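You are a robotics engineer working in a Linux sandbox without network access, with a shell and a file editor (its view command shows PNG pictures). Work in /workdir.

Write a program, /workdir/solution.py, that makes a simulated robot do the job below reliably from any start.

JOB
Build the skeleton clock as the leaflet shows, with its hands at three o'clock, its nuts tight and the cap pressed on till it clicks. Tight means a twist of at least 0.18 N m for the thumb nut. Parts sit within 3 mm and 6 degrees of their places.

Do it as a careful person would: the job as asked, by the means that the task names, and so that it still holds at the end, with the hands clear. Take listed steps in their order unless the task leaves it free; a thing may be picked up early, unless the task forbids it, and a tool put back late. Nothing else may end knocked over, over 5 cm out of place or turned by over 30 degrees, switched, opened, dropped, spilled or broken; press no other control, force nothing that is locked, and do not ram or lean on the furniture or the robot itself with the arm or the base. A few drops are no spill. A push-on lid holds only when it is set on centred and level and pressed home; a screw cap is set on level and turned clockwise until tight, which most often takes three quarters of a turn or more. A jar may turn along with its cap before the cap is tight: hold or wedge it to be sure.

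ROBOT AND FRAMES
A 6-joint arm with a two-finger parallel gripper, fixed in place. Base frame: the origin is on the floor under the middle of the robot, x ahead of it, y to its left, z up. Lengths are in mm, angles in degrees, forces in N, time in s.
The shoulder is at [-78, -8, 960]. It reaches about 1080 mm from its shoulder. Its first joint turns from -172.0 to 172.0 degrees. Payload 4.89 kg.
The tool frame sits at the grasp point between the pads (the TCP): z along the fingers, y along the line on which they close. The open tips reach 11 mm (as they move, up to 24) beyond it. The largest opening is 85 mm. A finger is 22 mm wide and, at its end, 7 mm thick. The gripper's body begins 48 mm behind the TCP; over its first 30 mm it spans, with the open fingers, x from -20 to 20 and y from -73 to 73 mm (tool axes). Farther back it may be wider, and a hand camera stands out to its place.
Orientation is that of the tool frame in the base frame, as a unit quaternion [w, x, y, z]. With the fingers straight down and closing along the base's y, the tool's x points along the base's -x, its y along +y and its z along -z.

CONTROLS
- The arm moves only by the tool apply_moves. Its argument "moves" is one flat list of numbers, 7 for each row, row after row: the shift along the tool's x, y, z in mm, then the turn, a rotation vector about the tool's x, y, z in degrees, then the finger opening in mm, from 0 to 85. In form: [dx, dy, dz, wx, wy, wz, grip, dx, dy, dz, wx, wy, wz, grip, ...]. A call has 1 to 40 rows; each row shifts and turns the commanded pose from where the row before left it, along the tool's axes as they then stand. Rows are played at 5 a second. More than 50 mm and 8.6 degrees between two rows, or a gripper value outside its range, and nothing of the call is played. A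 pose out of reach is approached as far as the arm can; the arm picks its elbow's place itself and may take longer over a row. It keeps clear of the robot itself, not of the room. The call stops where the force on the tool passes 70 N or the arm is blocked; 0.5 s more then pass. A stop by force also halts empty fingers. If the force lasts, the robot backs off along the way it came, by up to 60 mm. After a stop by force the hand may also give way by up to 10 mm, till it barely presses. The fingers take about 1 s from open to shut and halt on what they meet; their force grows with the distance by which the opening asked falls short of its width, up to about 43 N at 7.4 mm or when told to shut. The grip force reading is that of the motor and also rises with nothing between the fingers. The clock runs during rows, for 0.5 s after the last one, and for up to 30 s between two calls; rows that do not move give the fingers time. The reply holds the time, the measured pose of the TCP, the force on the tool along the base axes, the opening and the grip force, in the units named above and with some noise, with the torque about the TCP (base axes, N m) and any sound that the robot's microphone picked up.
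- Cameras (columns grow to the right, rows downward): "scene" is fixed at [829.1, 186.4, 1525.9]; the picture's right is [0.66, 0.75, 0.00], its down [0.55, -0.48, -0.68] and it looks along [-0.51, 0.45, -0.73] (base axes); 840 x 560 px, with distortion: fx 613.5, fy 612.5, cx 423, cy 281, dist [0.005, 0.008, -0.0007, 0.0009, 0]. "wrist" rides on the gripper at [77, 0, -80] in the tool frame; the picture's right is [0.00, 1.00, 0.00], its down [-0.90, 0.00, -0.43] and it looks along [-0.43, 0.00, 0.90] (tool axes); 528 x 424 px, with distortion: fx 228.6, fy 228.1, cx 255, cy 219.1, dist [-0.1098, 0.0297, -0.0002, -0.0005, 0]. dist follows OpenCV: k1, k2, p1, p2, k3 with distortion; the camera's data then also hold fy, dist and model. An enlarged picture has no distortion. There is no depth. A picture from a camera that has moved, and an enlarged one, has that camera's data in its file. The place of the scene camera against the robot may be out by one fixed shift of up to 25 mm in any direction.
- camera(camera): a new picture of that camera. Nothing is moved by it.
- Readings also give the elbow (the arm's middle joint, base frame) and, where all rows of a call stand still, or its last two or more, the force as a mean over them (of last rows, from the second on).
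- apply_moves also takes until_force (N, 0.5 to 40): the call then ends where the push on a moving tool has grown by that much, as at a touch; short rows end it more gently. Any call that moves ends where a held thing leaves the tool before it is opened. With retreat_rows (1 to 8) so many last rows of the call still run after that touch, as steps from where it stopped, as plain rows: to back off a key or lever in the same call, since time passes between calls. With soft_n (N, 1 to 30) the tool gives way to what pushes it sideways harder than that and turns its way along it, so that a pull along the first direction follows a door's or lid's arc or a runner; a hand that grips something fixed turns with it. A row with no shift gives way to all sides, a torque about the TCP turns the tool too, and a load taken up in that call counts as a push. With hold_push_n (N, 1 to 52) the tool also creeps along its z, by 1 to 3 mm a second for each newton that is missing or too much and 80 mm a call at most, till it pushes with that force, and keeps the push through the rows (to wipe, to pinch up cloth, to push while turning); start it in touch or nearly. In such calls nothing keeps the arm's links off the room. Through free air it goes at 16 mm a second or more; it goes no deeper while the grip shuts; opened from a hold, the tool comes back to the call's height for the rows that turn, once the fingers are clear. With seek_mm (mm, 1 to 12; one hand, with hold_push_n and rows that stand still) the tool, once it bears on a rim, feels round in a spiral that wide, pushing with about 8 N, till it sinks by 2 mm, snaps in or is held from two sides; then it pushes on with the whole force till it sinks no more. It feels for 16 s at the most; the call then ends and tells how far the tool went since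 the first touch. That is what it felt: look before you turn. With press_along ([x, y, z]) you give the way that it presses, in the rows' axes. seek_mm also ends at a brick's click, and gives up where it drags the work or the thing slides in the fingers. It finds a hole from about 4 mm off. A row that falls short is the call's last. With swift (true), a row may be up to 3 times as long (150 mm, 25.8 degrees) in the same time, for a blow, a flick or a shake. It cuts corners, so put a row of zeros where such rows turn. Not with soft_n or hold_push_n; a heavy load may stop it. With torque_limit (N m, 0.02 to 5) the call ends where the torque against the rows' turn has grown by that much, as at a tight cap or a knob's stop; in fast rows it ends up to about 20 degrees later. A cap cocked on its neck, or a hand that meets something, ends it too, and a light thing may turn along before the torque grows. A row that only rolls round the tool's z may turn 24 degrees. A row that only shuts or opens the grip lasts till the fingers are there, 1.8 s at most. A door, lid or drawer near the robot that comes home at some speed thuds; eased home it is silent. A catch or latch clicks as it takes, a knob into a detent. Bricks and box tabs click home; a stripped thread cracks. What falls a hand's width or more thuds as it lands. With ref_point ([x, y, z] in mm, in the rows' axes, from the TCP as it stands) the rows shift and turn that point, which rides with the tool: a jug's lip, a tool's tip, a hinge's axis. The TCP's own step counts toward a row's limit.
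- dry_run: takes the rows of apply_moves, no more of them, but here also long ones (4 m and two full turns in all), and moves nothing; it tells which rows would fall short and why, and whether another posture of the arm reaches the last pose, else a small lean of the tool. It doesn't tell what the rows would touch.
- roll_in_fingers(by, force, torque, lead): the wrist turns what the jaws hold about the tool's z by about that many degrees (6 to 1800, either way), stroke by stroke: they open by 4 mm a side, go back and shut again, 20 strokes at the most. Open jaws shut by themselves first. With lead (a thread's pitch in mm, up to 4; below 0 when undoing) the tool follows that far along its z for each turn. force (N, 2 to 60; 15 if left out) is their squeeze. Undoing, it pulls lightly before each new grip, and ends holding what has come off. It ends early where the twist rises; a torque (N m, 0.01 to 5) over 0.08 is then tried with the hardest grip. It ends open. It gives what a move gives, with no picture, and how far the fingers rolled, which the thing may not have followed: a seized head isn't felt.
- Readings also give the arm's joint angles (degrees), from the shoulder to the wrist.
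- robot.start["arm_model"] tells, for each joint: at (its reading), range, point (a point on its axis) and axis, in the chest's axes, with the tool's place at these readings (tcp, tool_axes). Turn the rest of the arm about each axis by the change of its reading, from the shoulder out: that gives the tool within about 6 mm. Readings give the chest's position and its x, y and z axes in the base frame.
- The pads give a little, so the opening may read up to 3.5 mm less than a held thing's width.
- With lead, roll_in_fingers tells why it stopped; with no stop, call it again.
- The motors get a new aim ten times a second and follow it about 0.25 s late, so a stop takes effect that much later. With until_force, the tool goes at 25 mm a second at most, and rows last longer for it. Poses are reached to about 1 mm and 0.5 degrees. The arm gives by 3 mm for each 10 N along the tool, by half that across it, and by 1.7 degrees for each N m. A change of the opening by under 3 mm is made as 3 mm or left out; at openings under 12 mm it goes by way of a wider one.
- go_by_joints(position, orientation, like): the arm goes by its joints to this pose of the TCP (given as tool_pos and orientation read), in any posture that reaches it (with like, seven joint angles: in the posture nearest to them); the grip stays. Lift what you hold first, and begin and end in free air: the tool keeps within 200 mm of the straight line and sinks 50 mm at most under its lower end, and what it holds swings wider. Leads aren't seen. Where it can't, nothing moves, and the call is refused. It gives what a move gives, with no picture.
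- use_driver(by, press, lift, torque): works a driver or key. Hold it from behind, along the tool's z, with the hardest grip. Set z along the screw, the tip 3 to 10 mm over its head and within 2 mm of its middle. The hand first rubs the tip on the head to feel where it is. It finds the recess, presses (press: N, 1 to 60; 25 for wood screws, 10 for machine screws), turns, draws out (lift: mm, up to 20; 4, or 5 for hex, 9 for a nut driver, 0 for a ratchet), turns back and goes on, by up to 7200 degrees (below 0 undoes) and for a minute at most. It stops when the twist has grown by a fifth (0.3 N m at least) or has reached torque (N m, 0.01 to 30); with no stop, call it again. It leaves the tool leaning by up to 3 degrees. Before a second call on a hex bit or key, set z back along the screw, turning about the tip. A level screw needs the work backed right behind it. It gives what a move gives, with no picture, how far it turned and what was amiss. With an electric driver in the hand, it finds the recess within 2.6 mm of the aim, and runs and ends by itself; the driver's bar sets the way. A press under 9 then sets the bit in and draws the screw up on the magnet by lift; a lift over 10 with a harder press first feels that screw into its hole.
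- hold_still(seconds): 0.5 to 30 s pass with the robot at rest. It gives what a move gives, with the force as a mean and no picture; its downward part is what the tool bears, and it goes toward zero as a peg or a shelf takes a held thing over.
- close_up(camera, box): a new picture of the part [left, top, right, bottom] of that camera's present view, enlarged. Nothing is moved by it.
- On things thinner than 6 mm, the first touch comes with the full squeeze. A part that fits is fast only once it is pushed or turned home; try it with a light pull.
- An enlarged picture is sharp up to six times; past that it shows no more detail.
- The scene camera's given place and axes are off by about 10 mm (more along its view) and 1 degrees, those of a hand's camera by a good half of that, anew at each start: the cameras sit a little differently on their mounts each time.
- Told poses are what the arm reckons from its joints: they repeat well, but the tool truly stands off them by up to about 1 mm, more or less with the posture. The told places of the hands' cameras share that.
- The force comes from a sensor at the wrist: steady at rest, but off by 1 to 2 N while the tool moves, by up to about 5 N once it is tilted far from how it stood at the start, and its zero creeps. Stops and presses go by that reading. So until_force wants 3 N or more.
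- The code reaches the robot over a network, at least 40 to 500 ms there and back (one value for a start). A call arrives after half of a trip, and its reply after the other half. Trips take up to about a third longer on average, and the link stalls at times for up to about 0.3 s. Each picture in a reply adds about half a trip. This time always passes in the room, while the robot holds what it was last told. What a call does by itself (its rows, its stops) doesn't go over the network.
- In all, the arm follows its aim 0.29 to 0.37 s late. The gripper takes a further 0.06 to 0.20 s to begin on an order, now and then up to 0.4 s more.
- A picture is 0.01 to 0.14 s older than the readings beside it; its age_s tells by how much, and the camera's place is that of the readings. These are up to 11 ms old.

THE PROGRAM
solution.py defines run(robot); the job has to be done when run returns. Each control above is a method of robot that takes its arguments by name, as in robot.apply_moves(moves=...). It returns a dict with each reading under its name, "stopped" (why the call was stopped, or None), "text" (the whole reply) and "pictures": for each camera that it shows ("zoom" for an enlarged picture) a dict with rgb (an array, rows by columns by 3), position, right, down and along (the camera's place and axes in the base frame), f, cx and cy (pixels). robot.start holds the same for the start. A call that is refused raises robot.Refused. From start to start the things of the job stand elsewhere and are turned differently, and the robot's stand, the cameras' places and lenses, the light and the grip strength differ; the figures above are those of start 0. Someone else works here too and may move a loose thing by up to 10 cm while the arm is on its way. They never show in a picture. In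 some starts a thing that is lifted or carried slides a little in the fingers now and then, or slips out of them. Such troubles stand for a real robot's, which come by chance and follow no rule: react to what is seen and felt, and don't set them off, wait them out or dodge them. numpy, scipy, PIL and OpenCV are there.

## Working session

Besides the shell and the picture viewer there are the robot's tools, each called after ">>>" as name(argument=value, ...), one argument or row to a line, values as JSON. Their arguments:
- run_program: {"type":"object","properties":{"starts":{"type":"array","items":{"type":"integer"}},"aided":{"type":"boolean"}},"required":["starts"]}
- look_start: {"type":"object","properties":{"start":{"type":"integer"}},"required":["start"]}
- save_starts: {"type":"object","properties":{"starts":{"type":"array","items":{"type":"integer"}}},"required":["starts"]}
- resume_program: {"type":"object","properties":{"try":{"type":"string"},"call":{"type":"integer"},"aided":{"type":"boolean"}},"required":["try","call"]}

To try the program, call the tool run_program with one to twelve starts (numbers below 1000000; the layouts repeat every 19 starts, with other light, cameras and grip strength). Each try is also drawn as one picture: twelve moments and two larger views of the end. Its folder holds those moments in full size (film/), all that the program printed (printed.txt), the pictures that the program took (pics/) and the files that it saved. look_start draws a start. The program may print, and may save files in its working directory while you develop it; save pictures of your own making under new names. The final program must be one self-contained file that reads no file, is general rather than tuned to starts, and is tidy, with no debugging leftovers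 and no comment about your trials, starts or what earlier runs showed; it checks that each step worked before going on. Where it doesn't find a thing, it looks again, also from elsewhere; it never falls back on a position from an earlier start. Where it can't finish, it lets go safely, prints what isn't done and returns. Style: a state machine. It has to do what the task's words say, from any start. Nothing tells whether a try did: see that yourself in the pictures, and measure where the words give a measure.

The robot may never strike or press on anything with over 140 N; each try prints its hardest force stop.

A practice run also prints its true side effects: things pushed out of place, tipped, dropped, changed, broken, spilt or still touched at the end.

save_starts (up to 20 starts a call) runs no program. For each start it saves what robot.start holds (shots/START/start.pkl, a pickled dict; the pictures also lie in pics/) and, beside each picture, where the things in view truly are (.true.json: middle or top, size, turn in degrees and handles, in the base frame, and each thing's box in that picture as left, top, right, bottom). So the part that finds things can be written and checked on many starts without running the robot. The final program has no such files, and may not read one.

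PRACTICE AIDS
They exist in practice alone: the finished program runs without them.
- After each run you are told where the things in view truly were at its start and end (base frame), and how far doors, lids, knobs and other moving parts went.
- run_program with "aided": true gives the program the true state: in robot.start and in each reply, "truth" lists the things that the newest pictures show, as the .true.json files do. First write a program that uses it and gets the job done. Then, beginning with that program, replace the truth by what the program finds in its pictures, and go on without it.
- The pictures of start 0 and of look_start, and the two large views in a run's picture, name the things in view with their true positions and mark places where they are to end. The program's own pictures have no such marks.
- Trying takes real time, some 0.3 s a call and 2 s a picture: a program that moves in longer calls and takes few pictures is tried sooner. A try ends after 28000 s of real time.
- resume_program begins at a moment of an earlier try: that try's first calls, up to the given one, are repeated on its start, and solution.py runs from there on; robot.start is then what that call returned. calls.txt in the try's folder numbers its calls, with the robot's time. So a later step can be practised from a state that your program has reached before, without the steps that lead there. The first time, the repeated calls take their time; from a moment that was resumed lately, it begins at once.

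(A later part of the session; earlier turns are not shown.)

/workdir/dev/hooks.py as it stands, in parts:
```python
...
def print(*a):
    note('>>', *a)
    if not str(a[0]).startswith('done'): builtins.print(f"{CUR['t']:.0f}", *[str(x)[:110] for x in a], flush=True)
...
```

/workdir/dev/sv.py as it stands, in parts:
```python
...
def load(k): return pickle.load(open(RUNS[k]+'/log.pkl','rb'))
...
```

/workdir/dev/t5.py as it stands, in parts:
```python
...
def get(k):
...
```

```bash
cd /workdir; sed -n '120,400p' runs/019*/notes.txt | grep -v "grasp       z\|survey      \|run_down    z\|board n" | cut -c1-170 | head -130
```

```text
  440.6 align    -- dial pic 79
  444.6 align      in hand pic 80 d [0.47 1.17 0.5 ] rot [-0.29 -0.14 -0.55] score 0.69
  449.8 insert   -- dial pic 81
  455.6 insert      z 87.3 F [-2.  -0.8  4.1] Tz -0.08 w 19.6 part [ 0.65 -0.32 56.85] tilt 0.4 yaw -0.1  
  455.6 release  -- dial pic 81
  457.5 verify   -- dial pic 81
  467.2 verify   >> done: dial
  467.2 verify     seen [ 0.85  0.13 56.38] tilt 0.1 yaw 0.6 0.63
  467.2 locate   -- left thumb nut pic 84
  476.6 locate      thumb nut [722.68 627.96 739.74] tilt 0.0 yaw 0.0 0.85 lean 8 posture [768.  -1.] spot None
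  476.6 grasp    -- left thumb nut pic 86
  489.6 grasp      target [722.71 628.04 739.74] tilt 0.0 yaw 0.0
  489.6 align    -- left thumb nut pic 87
  494.2 align      in hand pic 88 d [ 0.09  1.29 -0.15] rot [-0.08 -0.49  0.01] score 0.71
  499.5 insert   -- left thumb nut pic 89
  501.1 insert      z 97.3 F [-1.   0.  -0.2] Tz 0.02 w 25.2 part [-0.09  0.26 67.01] tilt 0.2 yaw 84.0  
  501.1 start_th -- left thumb nut pic 89
  502.1 start_th    z 96.3 F [-1.9 -1.   0.6] Tz 0.02 w 25.2 part [-0.23  0.18 66.02] tilt 0.2 yaw 84.0  
  506.6 start_th    z 96.0 F [-0.2  3.9 -1. ] Tz 0.05 w 25.2 part [ 0.71  1.64 65.74] tilt 0.4 yaw -16.0  
  507.7 start_th    z 95.9 F [-0.1  2.8 -7.1] Tz 0.03 w 25.2 part [ 0.41 -0.24 65.62] tilt 0.1 yaw -16.1  
  508.7 start_th    z 95.9 F [-1.4  0.5 -3.1] Tz 0.01 w 25.2 part [ 0.41 -0.24 65.62] tilt 0.1 yaw -16.1  
  510.1 start_th    z 97.0 F [-1.2  0.2 -0.3] Tz 0.0 w 35.2   
  510.1 run_down -- left thumb nut pic 89
  681.5 run_down >> RUN_DOWN: the nut does not come to bear
  681.5 recover  -- left thumb nut pic 89
  681.5 survey   -- left thumb nut pic 89
  688.0 survey   >> SURVEY: the arm did not get where it was sent (None)
  688.0 recover  -- left thumb nut pic 89
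  688.0 survey   -- left thumb nut pic 89
  737.4 locate   -- left thumb nut pic 102
  753.9 locate      thumb nut [562.02 518.09 739.74] tilt 0.0 yaw -0.0 0.81 lean 0 posture [611.  -1.] spot None
  753.9 grasp    -- left thumb nut pic 104
  767.3 grasp      target [561.98 518.23 739.74] tilt 0.0 yaw -0.0
  767.3 align    -- left thumb nut pic 105
  778.6 align      in hand pic 108 d [1.29 1.37 2.16] rot [-0.36  0.39 -0.  ] score 0.63
  783.1 align       z 116.3 F [-0.5  0.9  0.1] Tz 0.01 w 0.0 part [ 2.11  3.96 85.32] tilt 0.2 yaw 82.7 stopped in row 10: the held thing left the tool; the commanded pos
  783.1 align    >> ALIGN: the thumb nut slipped out of the fingers
  783.1 recover  -- left thumb nut pic 109
  784.7 survey   -- left thumb nut pic 109
  836.9 locate   -- left thumb nut pic 122
  852.7 locate      thumb nut [386.68 561.15 739.74] tilt 0.0 yaw 0.0 0.80 lean 0 posture [538.  -0.] spot None
  852.7 grasp    -- left thumb nut pic 124
  864.9 grasp      target [386.57 561.36 739.74] tilt 0.0 yaw 0.0
  864.9 align    -- left thumb nut pic 125
  875.3 align      in hand pic 128 d [-1.43  1.19  1.24] rot [ 0.46 -1.89 -0.  ] score 0.68
  887.2 align      in hand pic 132 d [0.01 0.02 0.  ] rot [-0.01 -0.08 -0.  ] score 0.69
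  899.2 align      in hand pic 136 d [-0.01  0.   -0.  ] rot [ 0.   -0.01 -0.  ] score 0.69
  911.2 align      in hand pic 140 d [ 0.04 -0.03  0.  ] rot [-0.01 -0.01  0.  ] score 0.68
  911.2 set_asid -- left thumb nut pic 141
  916.8 set_asid   in hand pic 141 d [-0.02 -0.   -0.  ] rot [-0.   -0.09  0.  ] score 0.70
  922.9 set_asid    z 28.6 F [-0.5  0.6  0.8] Tz 0.01 w 24.8 part [-78.91   4.38  -1.36] tilt 0.0 yaw 25.6 stopped in row 13: the force on the tool changed by as much as 
  924.3 locate   -- left thumb nut pic 142
  933.4 locate      thumb nut [196.88 730.69 739.74] tilt 0.0 yaw 20.0 0.80 lean 0 posture [633.   1.] spot None
  933.4 grasp    -- left thumb nut pic 144
  947.2 grasp      target [196.81 730.77 739.74] tilt 0.0 yaw 20.0
  947.2 align    -- left thumb nut pic 145
  957.0 align      in hand pic 148 d [ 0.04  1.48 -0.09] rot [-0.86 -1.23 -0.01] score 0.68
  969.0 align      in hand pic 152 d [-1.27 -0.13  4.26] rot [ 0.5  -0.68  0.01] score 0.70
  980.8 align      in hand pic 156 d [ 0.   -0.02  0.  ] rot [ 0.04 -0.01  0.  ] score 0.70
  993.0 align      in hand pic 160 d [-0.01  0.03 -0.  ] rot [-0.02 -0.04 -0.  ] score 0.71
  993.0 set_asid -- left thumb nut pic 161
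  998.5 set_asid   in hand pic 161 d [-0.03 -0.   -0.  ] rot [ 0.01 -0.05 -0.  ] score 0.73
 1004.8 set_asid    z 31.4 F [-0.9  0.9  0.6] Tz 0.01 w 24.4 part [-78.8    4.2   -1.32] tilt 0.3 yaw 25.5 stopped in row 13: the force on the tool changed by as much as 
 1006.2 locate   -- left thumb nut pic 162
 1015.0 locate      thumb nut [196.76 730.75 739.74] tilt 0.0 yaw 20.0 0.79 lean 0 posture [633.   1.] spot None
 1015.0 grasp    -- left thumb nut pic 164
 1029.0 grasp      target [196.74 730.73 739.74] tilt 0.0 yaw 20.0
 1029.0 align    -- left thumb nut pic 165
 1039.0 align      in hand pic 168 d [-1.36  1.26  3.16] rot [ 0.12 -1.62 -0.  ] score 0.67
 1051.1 align      in hand pic 172 d [-0.01  0.   -0.  ] rot [ 0.   -0.02 -0.  ] score 0.69
 1063.0 align      in hand pic 176 d [0.01 0.05 4.01] rot [-0.21  0.44 -0.03] score 0.70
 1075.1 align      in hand pic 180 d [ 0.   -0.01 -0.  ] rot [ 0.06 -0.03  0.  ] score 0.70
 1075.1 set_asid -- left thumb nut pic 181
 1080.7 set_asid   in hand pic 181 d [-0.02 -0.01 -0.  ] rot [ 0.02 -0.03  0.  ] score 0.74
 1087.0 set_asid    z 34.0 F [-1.1  0.6  0.3] Tz 0.02 w 24.4 part [-78.6    4.6   -1.58] tilt 0.2 yaw 25.5 stopped in row 14: the force on the tool changed by as much as 
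 1088.4 locate   -- left thumb nut pic 182
 1096.9 locate      thumb nut [197.02 730.56 739.74] tilt 0.0 yaw 20.0 0.80 lean 0 posture [633.   1.] spot None
 1096.9 grasp    -- left thumb nut pic 184
 1110.6 grasp      target [196.98 730.55 739.74] tilt 0.0 yaw 20.0
 1110.6 align    -- left thumb nut pic 185
 1120.4 align      in hand pic 188 d [ 0.12  1.36 -0.06] rot [-0.39 -0.61  0.  ] score 0.67
 1132.6 align      in hand pic 192 d [ 0.    0.01 -0.  ] rot [-0.   -0.01  0.  ] score 0.67
 1144.5 align      in hand pic 196 d [-1.31 -0.16  4.06] rot [ 0.66 -1.64  0.02] score 0.68
 1156.8 align      in hand pic 200 d [-0.01 -0.02 -0.  ] rot [ 0.03  0.02 -0.  ] score 0.69
 1156.8 set_asid -- left thumb nut pic 201
 1163.3 set_asid   in hand pic 201 d [-0.02 -0.02 -0.  ] rot [ 0.03 -0.06  0.  ] score 0.70
 1170.3 set_asid    z 31.5 F [-0.5  0.7  0.7] Tz 0.02 w 24.4 part [-79.01   4.18  -1.62] tilt 0.0 yaw 25.7 stopped in row 13: the force on the tool changed by as much as 
 1171.8 locate   -- left thumb nut pic 202
 1180.6 locate      thumb nut [196.21 729.37 739.24] tilt 3.7 yaw 19.9 0.79 lean 0 posture [650.   1.] spot None
 1180.6 grasp    -- left thumb nut pic 204
 1194.2 grasp      target [195.84 729.57 739.3 ] tilt 3.7 yaw 19.9
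 1194.2 align    -- left thumb nut pic 205
 1204.2 align      in hand pic 208 d [-1.73  1.16  0.1 ] rot [ 0.85 -5.3   0.01] score 0.61
 1216.4 align      in hand pic 212 d [-0.01  0.   -0.  ] rot [ 0.04 -0.06  0.  ] score 0.62
 1228.8 align      in hand pic 216 d [-0.01  0.   -0.  ] rot [ 0.03 -0.05  0.  ] score 0.62
 1241.5 align      in hand pic 220 d [-0.01 -0.02 -0.  ] rot [ 0.02 -0.04 -0.  ] score 0.62
 1241.5 set_asid -- left thumb nut pic 221
 1247.3 set_asid   in hand pic 221 d [ 1.11 -0.16  0.1 ] rot [0.09 0.24 0.01] score 0.65
 1253.4 set_asid    z 30.5 F [-0.8  0.5  0.5] Tz 0.01 w 24.4 part [-78.86   4.09   1.33] tilt 0.3 yaw 5.9 stopped in row 14: the force on the tool changed by as much as w
 1254.6 locate   -- left thumb nut pic 222
 1263.4 locate      thumb nut [197.46 732.22 739.74] tilt 0.0 yaw -0.0 0.79 lean 0 posture [635.   9.] spot None
 1263.4 grasp    -- left thumb nut pic 224
 1277.3 grasp      target [197.36 732.36 739.74] tilt 0.0 yaw -0.0
 1277.3 align    -- left thumb nut pic 225
 1287.3 align      in hand pic 228 d [ 0.34  1.4  -0.14] rot [-0.57 -0.4   0.  ] score 0.65
 1299.7 align      in hand pic 232 d [-0.01  0.01 -0.  ] rot [-0.02 -0.01  0.  ] score 0.65
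 1312.0 align      in hand pic 236 d [ 0. -0. -0.] rot [ 0.02 -0.01  0.  ] score 0.65
 1324.2 align      in hand pic 240 d [-0.   -0.05  0.  ] rot [ 0.2  -0.07 -0.01] score 0.63
 1324.2 set_asid -- left thumb nut pic 241
 1329.7 set_asid   in hand pic 241 d [-0.02 -0.04 -0.  ] rot [ 0.13 -0.07  0.  ] score 0.69
 1335.6 set_asid    z 28.0 F [-1.1  0.9  0.3] Tz 0.02 w 24.4 part [-79.1    3.97   0.14] tilt 0.2 yaw 5.8 stopped in row 13: the force on the tool changed by as much as w
 1337.0 locate   -- left thumb nut pic 242
 1345.9 locate      thumb nut [197.12 731.71 739.74] tilt 0.0 yaw -0.0 0.79 lean 0 posture [634.   9.] spot None
 1345.9 grasp    -- left thumb nut pic 244
 1358.9 grasp      target [197.06 731.82 739.74] tilt 0.0 yaw -0.0
 1358.9 align    -- left thumb nut pic 245
 1368.9 align      in hand pic 248 d [ 0.19  1.17 -0.22] rot [ 0.51 -0.47  0.  ] score 0.65
 1380.9 align      in hand pic 252 d [ 0.    0.01 -0.  ] rot [-0.01 -0.02  0.  ] score 0.64
 1392.0 align       z 241.0 F [-1.9  0.5 -0.9] Tz 0.0 w 0.0 part [ 81.98 110.59 212.99] tilt 13.3 yaw 12.3 stopped in row 5: the held thing left the tool; the commanded p
 1392.0 align    >> ALIGN: the thumb nut slipped out of the fingers
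 1392.0 give_up  -- left thumb nut pic 254
 1392.0 give_up  >> not done: left thumb nut, right thumb nut, bell, bell's thumb nut, hour hand at three, minute hand at twelve, cap
```

```bash
cd /workdir/dev; ls ../shots | tr '\n' ' '; cat t9.py t5.py; ls /tmp/acc*.pkl; nproc; python3 - <<'E'
import json,glob
f=sorted(glob.glob('/workdir/shots/26/pics/*scene*.true.json'))[0]
d=json.load(open(f)); print(type(d)); 
for t in (d if isinstance(d,list) else d.get('things',d)): print(str(t)[:200])
E
```

```text
0 1 10 11 12 13 14 15 16 17 18 19 2 20 21 3 37 38 4 5 6 7 8 9 from t5 import *
M={m.name:m for m in NAMES.values()}
def plan(k):
    V,TR=get(k); acc=[Sighting(M[n],T,s) for n,T,s in pickle.load(open(f'/tmp/acc{k}.pkl','rb'))]
    acc=[a for a in acc if min(norm(a.pose[:2,3]-truthxy(t)) for t in TR if NAMES[t['name']] is a.model)<13 and a.pose[2,3]<760]
    B=[a for a in acc if a.model is BOARD][0].pose; B=pose(rotation((0,0,heading(B[:3,0]))),B[:3,3]); table=B[2,3]
    loose=[a for a in acc if a.model is not BOARD]; clock=[Sighting(BOARD,B)]; out=[f'{k}']; t0=time.time()
    for st in STEPS:
        tg=next((a for a in loose if a.model is st.model),None); s=st.name[:4]
        if tg:
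            loose.remove(tg); tg.pose[2,3]=max(tg.pose[2,3],table); tg.pose=laid_flat(tg.model,tg.pose,table); R=Relief(table,clock+loose); op=grasps(tg,R,V)
            if not op: s+=' NOGRASP'
            else:
                g=best_grasp(op,st,B,R)
                if g is None:
                    g=op[0][1]
                    try: sp=free_spot(Load(st.model,inverse(g)),tg.top,R,V); s+=f' STAGE{sp[:2,3].round()}'
                    except Trouble: s+=' NOSPOT'
                c=[c for c,x in op if x is g][0]; pc=placing(st,B,Load(st.model,inverse(g)),R)[0]
                if tilt_of(g@DOWN)>1 or c>3 or pc>5: s+=f' L{tilt_of(g@DOWN):.0f} q{posture(tg.pose@g)[1]:.0f} c{c:.0f}/{pc:.0f}'
        else: s+=' -'
        if st.model is NUT:
            try: l,a,b=stroke(st,B,Relief(table,clock)); s+=f' s{a-b}/{tilt_of(l.pose@DOWN):.0f}'
            except Trouble: s+=' NOSTROKE'
        clock.append(Sighting(st.model,st.pose(B,st.seat,(st.spins or (0,))[0])))
        if len(s)>4: out.append(s)
    return ' | '.join(out)+f' {time.time()-t0:.0f}s'
if __name__=='__main__':
    from multiprocessing import Pool
    cv2.setNumThreads(1)
    with Pool(2) as p:
        for s in p.imap(plan,[int(a) for a in sys.argv[1:]] or range(19)): print(s,flush=True)
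from t3 import *
ERR=pickle.load(open('/tmp/err.pkl','rb'))
def get(k):
    V,TR,c=survey(k)
    for v in V: v.camera=v.camera@ERR[k]
    b=[t for t in TR if NAMES[t['name']] is BOARD][0]; B=pose(rotation((0,0,b['yaw'])),[*truthxy(b),740])
    ring=carry(B,np.vstack([around(r,0,60,(0,20)) for r in (165,180)])); c=np.vstack([v.colours(ring) for v in V])+1
    ch=np.log(c/c[:,1:2]); g=np.median(ch,0)
    for r in (0.1,0.05): g=np.median(ch[abs(ch-g).max(1)<r],0)
    for v in V: v.rgb=(v.rgb*np.exp(-g)).astype(np.float32)
    return V,TR
def one(k):
    V,TR=get(k); out=[f'{k}']; t0=time.time(); C=[]
    for m in NAMES.values(): C+=candidates(m,V,shift(z=739.6),(0,) if m is BOARD else span(0,21,3))
    acc=distinct(C,[])
    pickle.dump([(s.model.name,s.pose,s.score) for s in acc],open(f'/tmp/acc{k}.pkl','wb'))
    for m in NAMES.values():
        A=[a for a in acc if a.model is m]; tr=[truthxy(t) for t in TR if NAMES[t['name']] is m]
        good=[max([a.score for a in A if norm(a.pose[:2,3]-x)<9]+[0]) for x in tr]
        bad=[a.score for a in A if min(norm(a.pose[:2,3]-x) for x in tr)>=9]
        out.append(f"{m.name[:4]} {'/'.join('%d'%(100*g) for g in good)}"+(f":{int(100*bad[0])}" if bad else '')+('!!' if bad and bad[0]>min(good)-0.05 or min(good)<0.4 else ''))
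    return ' '.join(out)+f' {time.time()-t0:.0f}s'
if __name__=='__main__':
    from multiprocessing import Pool
    cv2.setNumThreads(1)
    with Pool(2) as p:
        for s in p.imap(one,[int(a) for a in sys.argv[1:]] or range(19)): print(s,flush=True)
/tmp/acc0.pkl
/tmp/acc1.pkl
/tmp/acc10.pkl
/tmp/acc11.pkl
/tmp/acc12.pkl
/tmp/acc13.pkl
/tmp/acc14.pkl
/tmp/acc15.pkl
/tmp/acc16.pkl
/tmp/acc17.pkl
/tmp/acc18.pkl
/tmp/acc2.pkl
/tmp/acc3.pkl
/tmp/acc4.pkl
/tmp/acc5.pkl
/tmp/acc6.pkl
/tmp/acc7.pkl
/tmp/acc8.pkl
/tmp/acc9.pkl
2Traceback (most recent call last):
  File "<stdin>", line 2, in <module>
IndexError: list index out of range
```

```bash
cd /workdir; ls shots/7 shots/7/pics; python3 - <<'E'
import json,glob,numpy as np
d=json.load(open(glob.glob('/workdir/shots/7/**/*scene*.true.json',recursive=True)[0]))
L=d if isinstance(d,list) else next(v for v in d.values() if isinstance(v,list))
for t in L: print(str(t)[:170])
E
```

```text
shots/7:
pics
start.pkl

shots/7/pics:
000_scene.json
000_scene.png
000_scene.true.json
000_wrist.json
000_wrist.png
000_wrist.true.json
{'name': 'clock backboard', 'centre': [360.0, 737.0, 790.0], 'size': [200.0, 244.0, 99.0], 'yaw': -7.0, 'tilt': 0, 'foot_top_z': [740.0, 839.0], 'box': [391, 229, 547, 34
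{'name': 'copper gear', 'centre': [145.0, 600.0, 748.0], 'size': [49.0, 49.0, 16.0], 'yaw': -110.0, 'tilt': 0, 'foot_top_z': [740.0, 756.0], 'box': [348, 213, 375, 234]}
{'name': 'steel gear', 'centre': [62.0, 546.0, 751.0], 'size': [51.0, 51.0, 23.0], 'yaw': -31.0, 'tilt': 0, 'foot_top_z': [740.0, 763.0], 'box': [310, 189, 338, 208]}
{'name': 'brass gear', 'centre': [136.0, 797.0, 769.0], 'size': [53.0, 53.0, 30.0], 'yaw': -82.0, 'tilt': 0, 'foot_top_z': [754.0, 784.0], 'box': [444, 179, 473, 199]}
{'name': 'steel bridge', 'centre': [591.0, 608.0, 755.0], 'size': [192.0, 26.0, 6.0], 'yaw': -17.0, 'tilt': 0, 'foot_top_z': [752.0, 758.0], 'box': [432, 367, 456, 496]}
{'name': 'clock dial', 'centre': [599.0, 744.0, 758.0], 'size': [190.0, 124.0, 14.0], 'yaw': 71.0, 'tilt': 13, 'foot_top_z': [736.0, 779.0], 'box': [468, 364, 601, 450]}
{'name': 'hour hand', 'centre': [148.0, 679.0, 745.0], 'size': [16.0, 46.0, 10.0], 'yaw': -25.0, 'tilt': 0, 'foot_top_z': [740.0, 750.0], 'box': [391, 210, 414, 219]}
{'name': 'minute hand', 'centre': [60.0, 681.0, 745.0], 'size': [16.0, 64.0, 10.0], 'yaw': 162.0, 'tilt': 0, 'foot_top_z': [740.0, 750.0], 'box': [374, 181, 407, 190]}
{'name': 'clock bell', 'centre': [-139.0, 732.0, 750.0], 'size': [56.0, 56.0, 21.0], 'yaw': 124.0, 'tilt': 0, 'foot_top_z': [740.0, 761.0], 'box': [376, 116, 401, 135]}
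{'name': 'thumb nut', 'centre': [386.0, 561.0, 747.0], 'size': [25.0, 25.0, 14.0], 'yaw': 170.0, 'tilt': 0, 'foot_top_z': [740.0, 754.0], 'box': [365, 317, 382, 333]}
{'name': 'thumb nut', 'centre': [562.0, 518.0, 747.0], 'size': [25.0, 25.0, 14.0], 'yaw': -66.0, 'tilt': 0, 'foot_top_z': [740.0, 754.0], 'box': [365, 418, 385, 438]}
{'name': 'thumb nut', 'centre': [722.0, 627.0, 747.0], 'size': [25.0, 25.0, 14.0], 'yaw': -176.0, 'tilt': 0, 'foot_top_z': [740.0, 754.0], 'box': [481, 504, 502, 527]}
{'name': 'brass cap', 'centre': [34.0, 565.0, 747.0], 'size': [15.0, 15.0, 15.0], 'yaw': 154.0, 'tilt': 0, 'foot_top_z': [740.0, 755.0], 'box': [327, 184, 335, 191]}
```

```bash
cd /workdir; grep "run_down    z" runs/019*/notes.txt | cut -c1-150 | sed -n '1,8p;20,34p'; ls runs/019*/ ; grep -o "sound[^\n]*" -r runs/01[0-8]*/printed.txt | head -5
```

```text
  516.5 run_down    z 103.3 F [-0.7  0.3  0.1] Tz -0.02 w 35.2   
  517.6 run_down    z 111.4 F [-0.4  0.   0.1] Tz -0.02 w 35.2   
  518.6 run_down    z 111.5 F [-0.3  0.1 -0.1] Tz -0.02 w 35.2   
  519.6 run_down    z 112.7 F [-0.7  0.2 -0.1] Tz -0.03 w 35.2   
  521.8 run_down    z 98.4 F [-0.8  0.4  0.3] Tz 0.0 w 35.2   
  529.2 run_down    z 97.8 F [ 1.5 -5.6  0.9] Tz 0.03 w 24.8   
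  537.5 run_down    z 97.9 F [-0.5  0.3  0.4] Tz -0.03 w 34.8   
  545.3 run_down    z 97.1 F [ 0.8 -5.8  0.7] Tz 0.03 w 24.8   
  637.6 run_down    z 92.1 F [ 1.  -2.7  0.3] Tz 0.02 w 24.4   
  645.1 run_down    z 92.3 F [-0.8  0.3  0.5] Tz -0.02 w 34.8   
  651.0 run_down    z 91.7 F [-0.1 -1.1  0.1] Tz -0.15 w 24.4  stopped in row 21: the torque grew by the amount asked; the commanded  
  656.2 run_down    z 91.8 F [-0.9 -0.3 -0.1] Tz 0.0 w 34.8   
  658.0 run_down    z 91.9 F [-0.4  0.   0.2] Tz -0.18 w 24.4  stopped in row 3: the torque grew by the amount asked; the commanded p 
  659.6 run_down    z 91.9 F [-0.8  0.1  0. ] Tz 0.0 w 34.8   
  661.2 run_down    z 91.9 F [-0.7  0.3  0.5] Tz -0.16 w 24.4  stopped in row 3: the torque grew by the amount asked; the commanded p 
  662.7 run_down    z 92.0 F [-0.6  0.2  0. ] Tz -0.01 w 34.8   
  664.3 run_down    z 92.0 F [-0.9 -0.1  0.3] Tz -0.14 w 24.4  stopped in row 3: the torque grew by the amount asked; the commanded p 
  665.7 run_down    z 92.0 F [-0.3  0.4 -0.1] Tz 0.0 w 34.8   
  667.5 run_down    z 92.0 F [-0.5  0.   0.3] Tz -0.18 w 24.4  stopped in row 3: the torque grew by the amount asked; the commanded p 
  669.1 run_down    z 92.1 F [-0.6  0.   0.3] Tz -0.01 w 34.8   
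  670.7 run_down    z 92.1 F [-0.8 -0.1  0.2] Tz -0.18 w 24.4  stopped in row 3: the torque grew by the amount asked; the commanded p 
  672.1 run_down    z 92.1 F [-0.7 -0.1 -0.1] Tz -0.02 w 34.8   
  673.7 run_down    z 92.2 F [-0.5 -0.5  0.7] Tz -0.16 w 24.4  stopped in row 3: the torque grew by the amount asked; the commanded p 
calls.txt
film
film.png
notes.txt
pics
printed.txt
solution.py
views.pkl
```

```bash
cd /workdir; head -3 runs/019*/calls.txt | cut -c1-200; grep -n "torque_limit" runs/019*/calls.txt | sed -n '9,12p' | cut -c1-400; grep -rh "torque grew" runs/01[0-8]*/printed.txt | cut -c1-330 | head -8; grep -n "torque" dev/e*.py | cut -c1-220
```

```text
1 2.4 s apply_moves
2 3.4 s apply_moves
3 3.5 s close_up
turn13 233.4 z 76.2 dxy [0. 0.] F [-0.7, 0.8, 0.3] Tz -0.13 w 24.4 36.9 stopped in row 7: the torque grew by the amount asked; the c {}
dev/e5.py:6:    l=a.last; print(tag,l['time_s'],'z',round(l['tool_pos'][2]-TZ,1),'dxy',np.round(np.array(l['tool_pos'])-a.p,1)[:2],'F',l['contact_force'],'Tz',l['ft_torque'][2],'w',l['grip_width'],l['gripper_force'],l['s
dev/e6.py:14:        a.play([[0,0,0.1*(i%4>0),0,0,20,0] for i in range(8)],torque_limit=0.1); stop=a.last['stopped']; out.append((round(a.last['tool_pos'][2]-TZ,1),a.last['ft_torque'][2]))
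dev/e6.py:21:            if sign==0: a.play([[0]*6+[34],[0]*6+[34]]); out.append(a.last['ft_torque'][2]); a.play([[0]*7])
dev/e6.py:23:            out.append((round(float(rotvec(R.T@quat_R(a.last['orientation']))[2]),1),a.last['ft_torque'][2],nutyaw(a)))
```

```bash
cd /workdir; cat dev/e6.py | cut -c1-240; for r in 016 017 018; do echo == $r; tail -14 runs/${r}*/printed.txt | cut -c1-420; done
```

```text
def nutyaw(a):
    r=a.r.close_up(camera='wrist',box=[150,200,370,377]); t=[t for t in r['truth'] if t['name']=='thumb nut' and t['centre'][2]>780]
    return (t[0]['yaw'],t[0]['centre'][2]) if t else None
def run(robot):
    a=Arm(robot)
    P=[-139,732]; R=down(azi(P)); G=np.array([*P,TZ+1+tip(56)])
    exact(a,[*P,TZ+150],R,72); exact(a,G+[0,0,30],R); a.go(G,R,until_force=6); a.play([[0]*6+[0]]); a.grip=0
    a.go([*P,TZ+150],R,wait=1)
    put(a,B(0,108.2),83,42,27-3.3,70)
    P=[386,561]; pick(a,P,azi(P),25,3,44)
    put(a,B(0,108.2),83,60+3+3,50+4,0)
    a.go(a.p+[0,0,-1],wait=2); out=[]
    for k in range(18):
        a.play([[0,0,0.1*(i%4>0),0,0,20,0] for i in range(8)],torque_limit=0.1); stop=a.last['stopped']; out.append((round(a.last['tool_pos'][2]-TZ,1),a.last['ft_torque'][2]))
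        if stop: break
        a.play([[0]*6+[34]]+[[0,0,0,0,0,-20,34]]*8+[[0]*6+[0]])
    print(out,stop[:40]); R=quat_R(a.last['orientation'])
    for sign,steps in ((1,[1,1,2,2,4,4,8,8]),(0,[0]),(-1,[1,1,2,2,4,4,8,8,8])):
        out=[]
        for s in steps:
            if sign==0: a.play([[0]*6+[34],[0]*6+[34]]); out.append(a.last['ft_torque'][2]); a.play([[0]*7])
            else: a.play([[0,0,0,0,0,sign*s,0]])
            out.append((round(float(rotvec(R.T@quat_R(a.last['orientation']))[2]),1),a.last['ft_torque'][2],nutyaw(a)))
            if 'crack' in a.last['text']: print('CRACK')
        print(out)
    a.play([[0]*6+[36]]); a.sync(); a.grip=36; a.go([a.p[0],a.p[1],TZ+170])
    P=[34,565]; pick(a,P,azi(P),15,2,30)
    put(a,B(0,0),83,99+4+2,90+2,28,force=5)
    P=B(0,0); R=down(83); exact(a,[P[0],P[1],TZ+108+24.4+6],R,0); a.go(a.p+[0,0,-10],step=1,until_force=3)
    out=[]
    for k in range(14):
        a.play([[0,0,2,0,0,0,0],[0]*7]); l=a.last; out.append((round(l['tool_pos'][2]-TZ-24.4,1),l['contact_force'][2]))
        ex={k:v for k,v in l.items() if k not in KNOWN and k!='mean force'}
        if ex: print(k,ex,l['text'][-120:])
        if l['contact_force'][2]>50: break
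    print(out); a.play([[0,0,-45,0,0,0,0],[0]*7])
== 016
put want 116.4 255.6 z 119.5 dxy [0. 0.] F [-0.1, 0.4, 1.3] Tz 0.01 w 14.8 36.7 stopped in row 8: the force on the tool changed by as much a {}
press 257.0 z 119.4 dxy [0. 0.] F [-0.3, 0.1, 4.3] Tz 0.02 w 14.8 36.9 None {}
press 258.2 z 119.4 dxy [0.1 0.1] F [-0.6, -0.4, 6.2] Tz 0.02 w 14.8 37.2 None {}
press 259.4 z 119.3 dxy [0.2 0.1] F [-1.1, -1.0, 8.1] Tz 0.01 w 14.8 36.6 None {}
press 260.6 z 119.3 dxy [0.3 0.1] F [-1.4, -2.2, 12.2] Tz 0.02 w 14.8 37.2 None {}
press 261.8 z 119.2 dxy [0.3 0. ] F [-1.7, -2.7, 14.0] Tz 0.01 w 14.8 36.7 None {}
press 263.1 z 118.6 dxy [0.5 0. ] F [-2.0, -2.6, 16.4] Tz 0.01 w 14.8 36.4 None {}
press 264.3 z 117.9 dxy [0.6 0.4] F [-2.4, -3.4, 18.3] Tz 0.01 w 14.8 37.0 None {}
press 265.5 z 117.2 dxy [0.5 0.4] F [-0.9, -2.2, 19.0] Tz 0.01 w 14.8 36.8 None {}
press 266.7 z 116.1 dxy [0.6 0.5] F [-0.9, -2.9, 19.0] Tz 0.0 w 14.8 35.9 None {}
press 267.9 z 114.6 dxy [0.5 0.9] F [-1.6, -0.6, 18.5] Tz 0.01 w 14.8 36.3 None {}
press 269.1 z 113.4 dxy [0.7 0.8] F [-1.5, -0.8, 19.3] Tz 0.01 w 14.4 36.8 None {}
press 270.4 z 111.7 dxy [0.9 0.7] F [-1.5, -0.7, 18.9] Tz 0.01 w 14.4 36.6 None {}
back 271.6 z 111.9 dxy [0.8 0.2] F [0.0, 0.7, 3.9] Tz 0.02 w 14.4 37.1 None {}
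== 017
round 4.199999999999932 [0.33007785 0.47425768 5.51275849]
touch 291.1 z 128.9 dxy [ 0.2 -0.3] F [-0.5, 0.2, 0.4] Tz 0.02 w 0.0 29.8 None {}
[(102.2, 0.6), (101.1, 0.7), (99.3, 0.0), (99.2, 2.7), (99.2, 6.8), (99.1, 8.6), (99.1, 10.5), (99.1, 14.3), (99.1, 16.6), (99.1, 20.5), (99.1, 22.0), (99.1, 26.1), (99.1, 27.7), (99.1, 31.4), (99.0, 33.7), (99.0, 37.3)]
grip 318.4 z 80.9 dxy [ 0.1 -0.1] F [-0.3, 0.1, 0.7] Tz 0.0 w 24.4 36.6 None {}
[(0.7, 0.18), (1.0, 0.24), (1.7, 0.17), (2.4, 0.23), (3.1, 0.17), (3.7, 0.23), (4.4, 0.17), (5.1, 0.29), (9.3, 0.35), (13.2, 0.38), (17.0, 0.3), (21.4, 0.24)]
[(21.3, -0.08), (20.7, -0.12), (19.9, -0.15), (19.4, -0.15), (18.5, -0.1), (17.9, -0.13), (17.0, -0.11), (16.5, -0.04), (12.5, -0.06), (8.7, -0.16), (4.9, -0.28), (0.5, -0.23)]
== 018
Traceback (most recent call last):
  File "solution.py", line 136, in run
    print(out,stop[:40]); R=quat_R(a.last['orientation'])
              ~~~~^^^^^
TypeError: 'NoneType' object is not subscriptable
```

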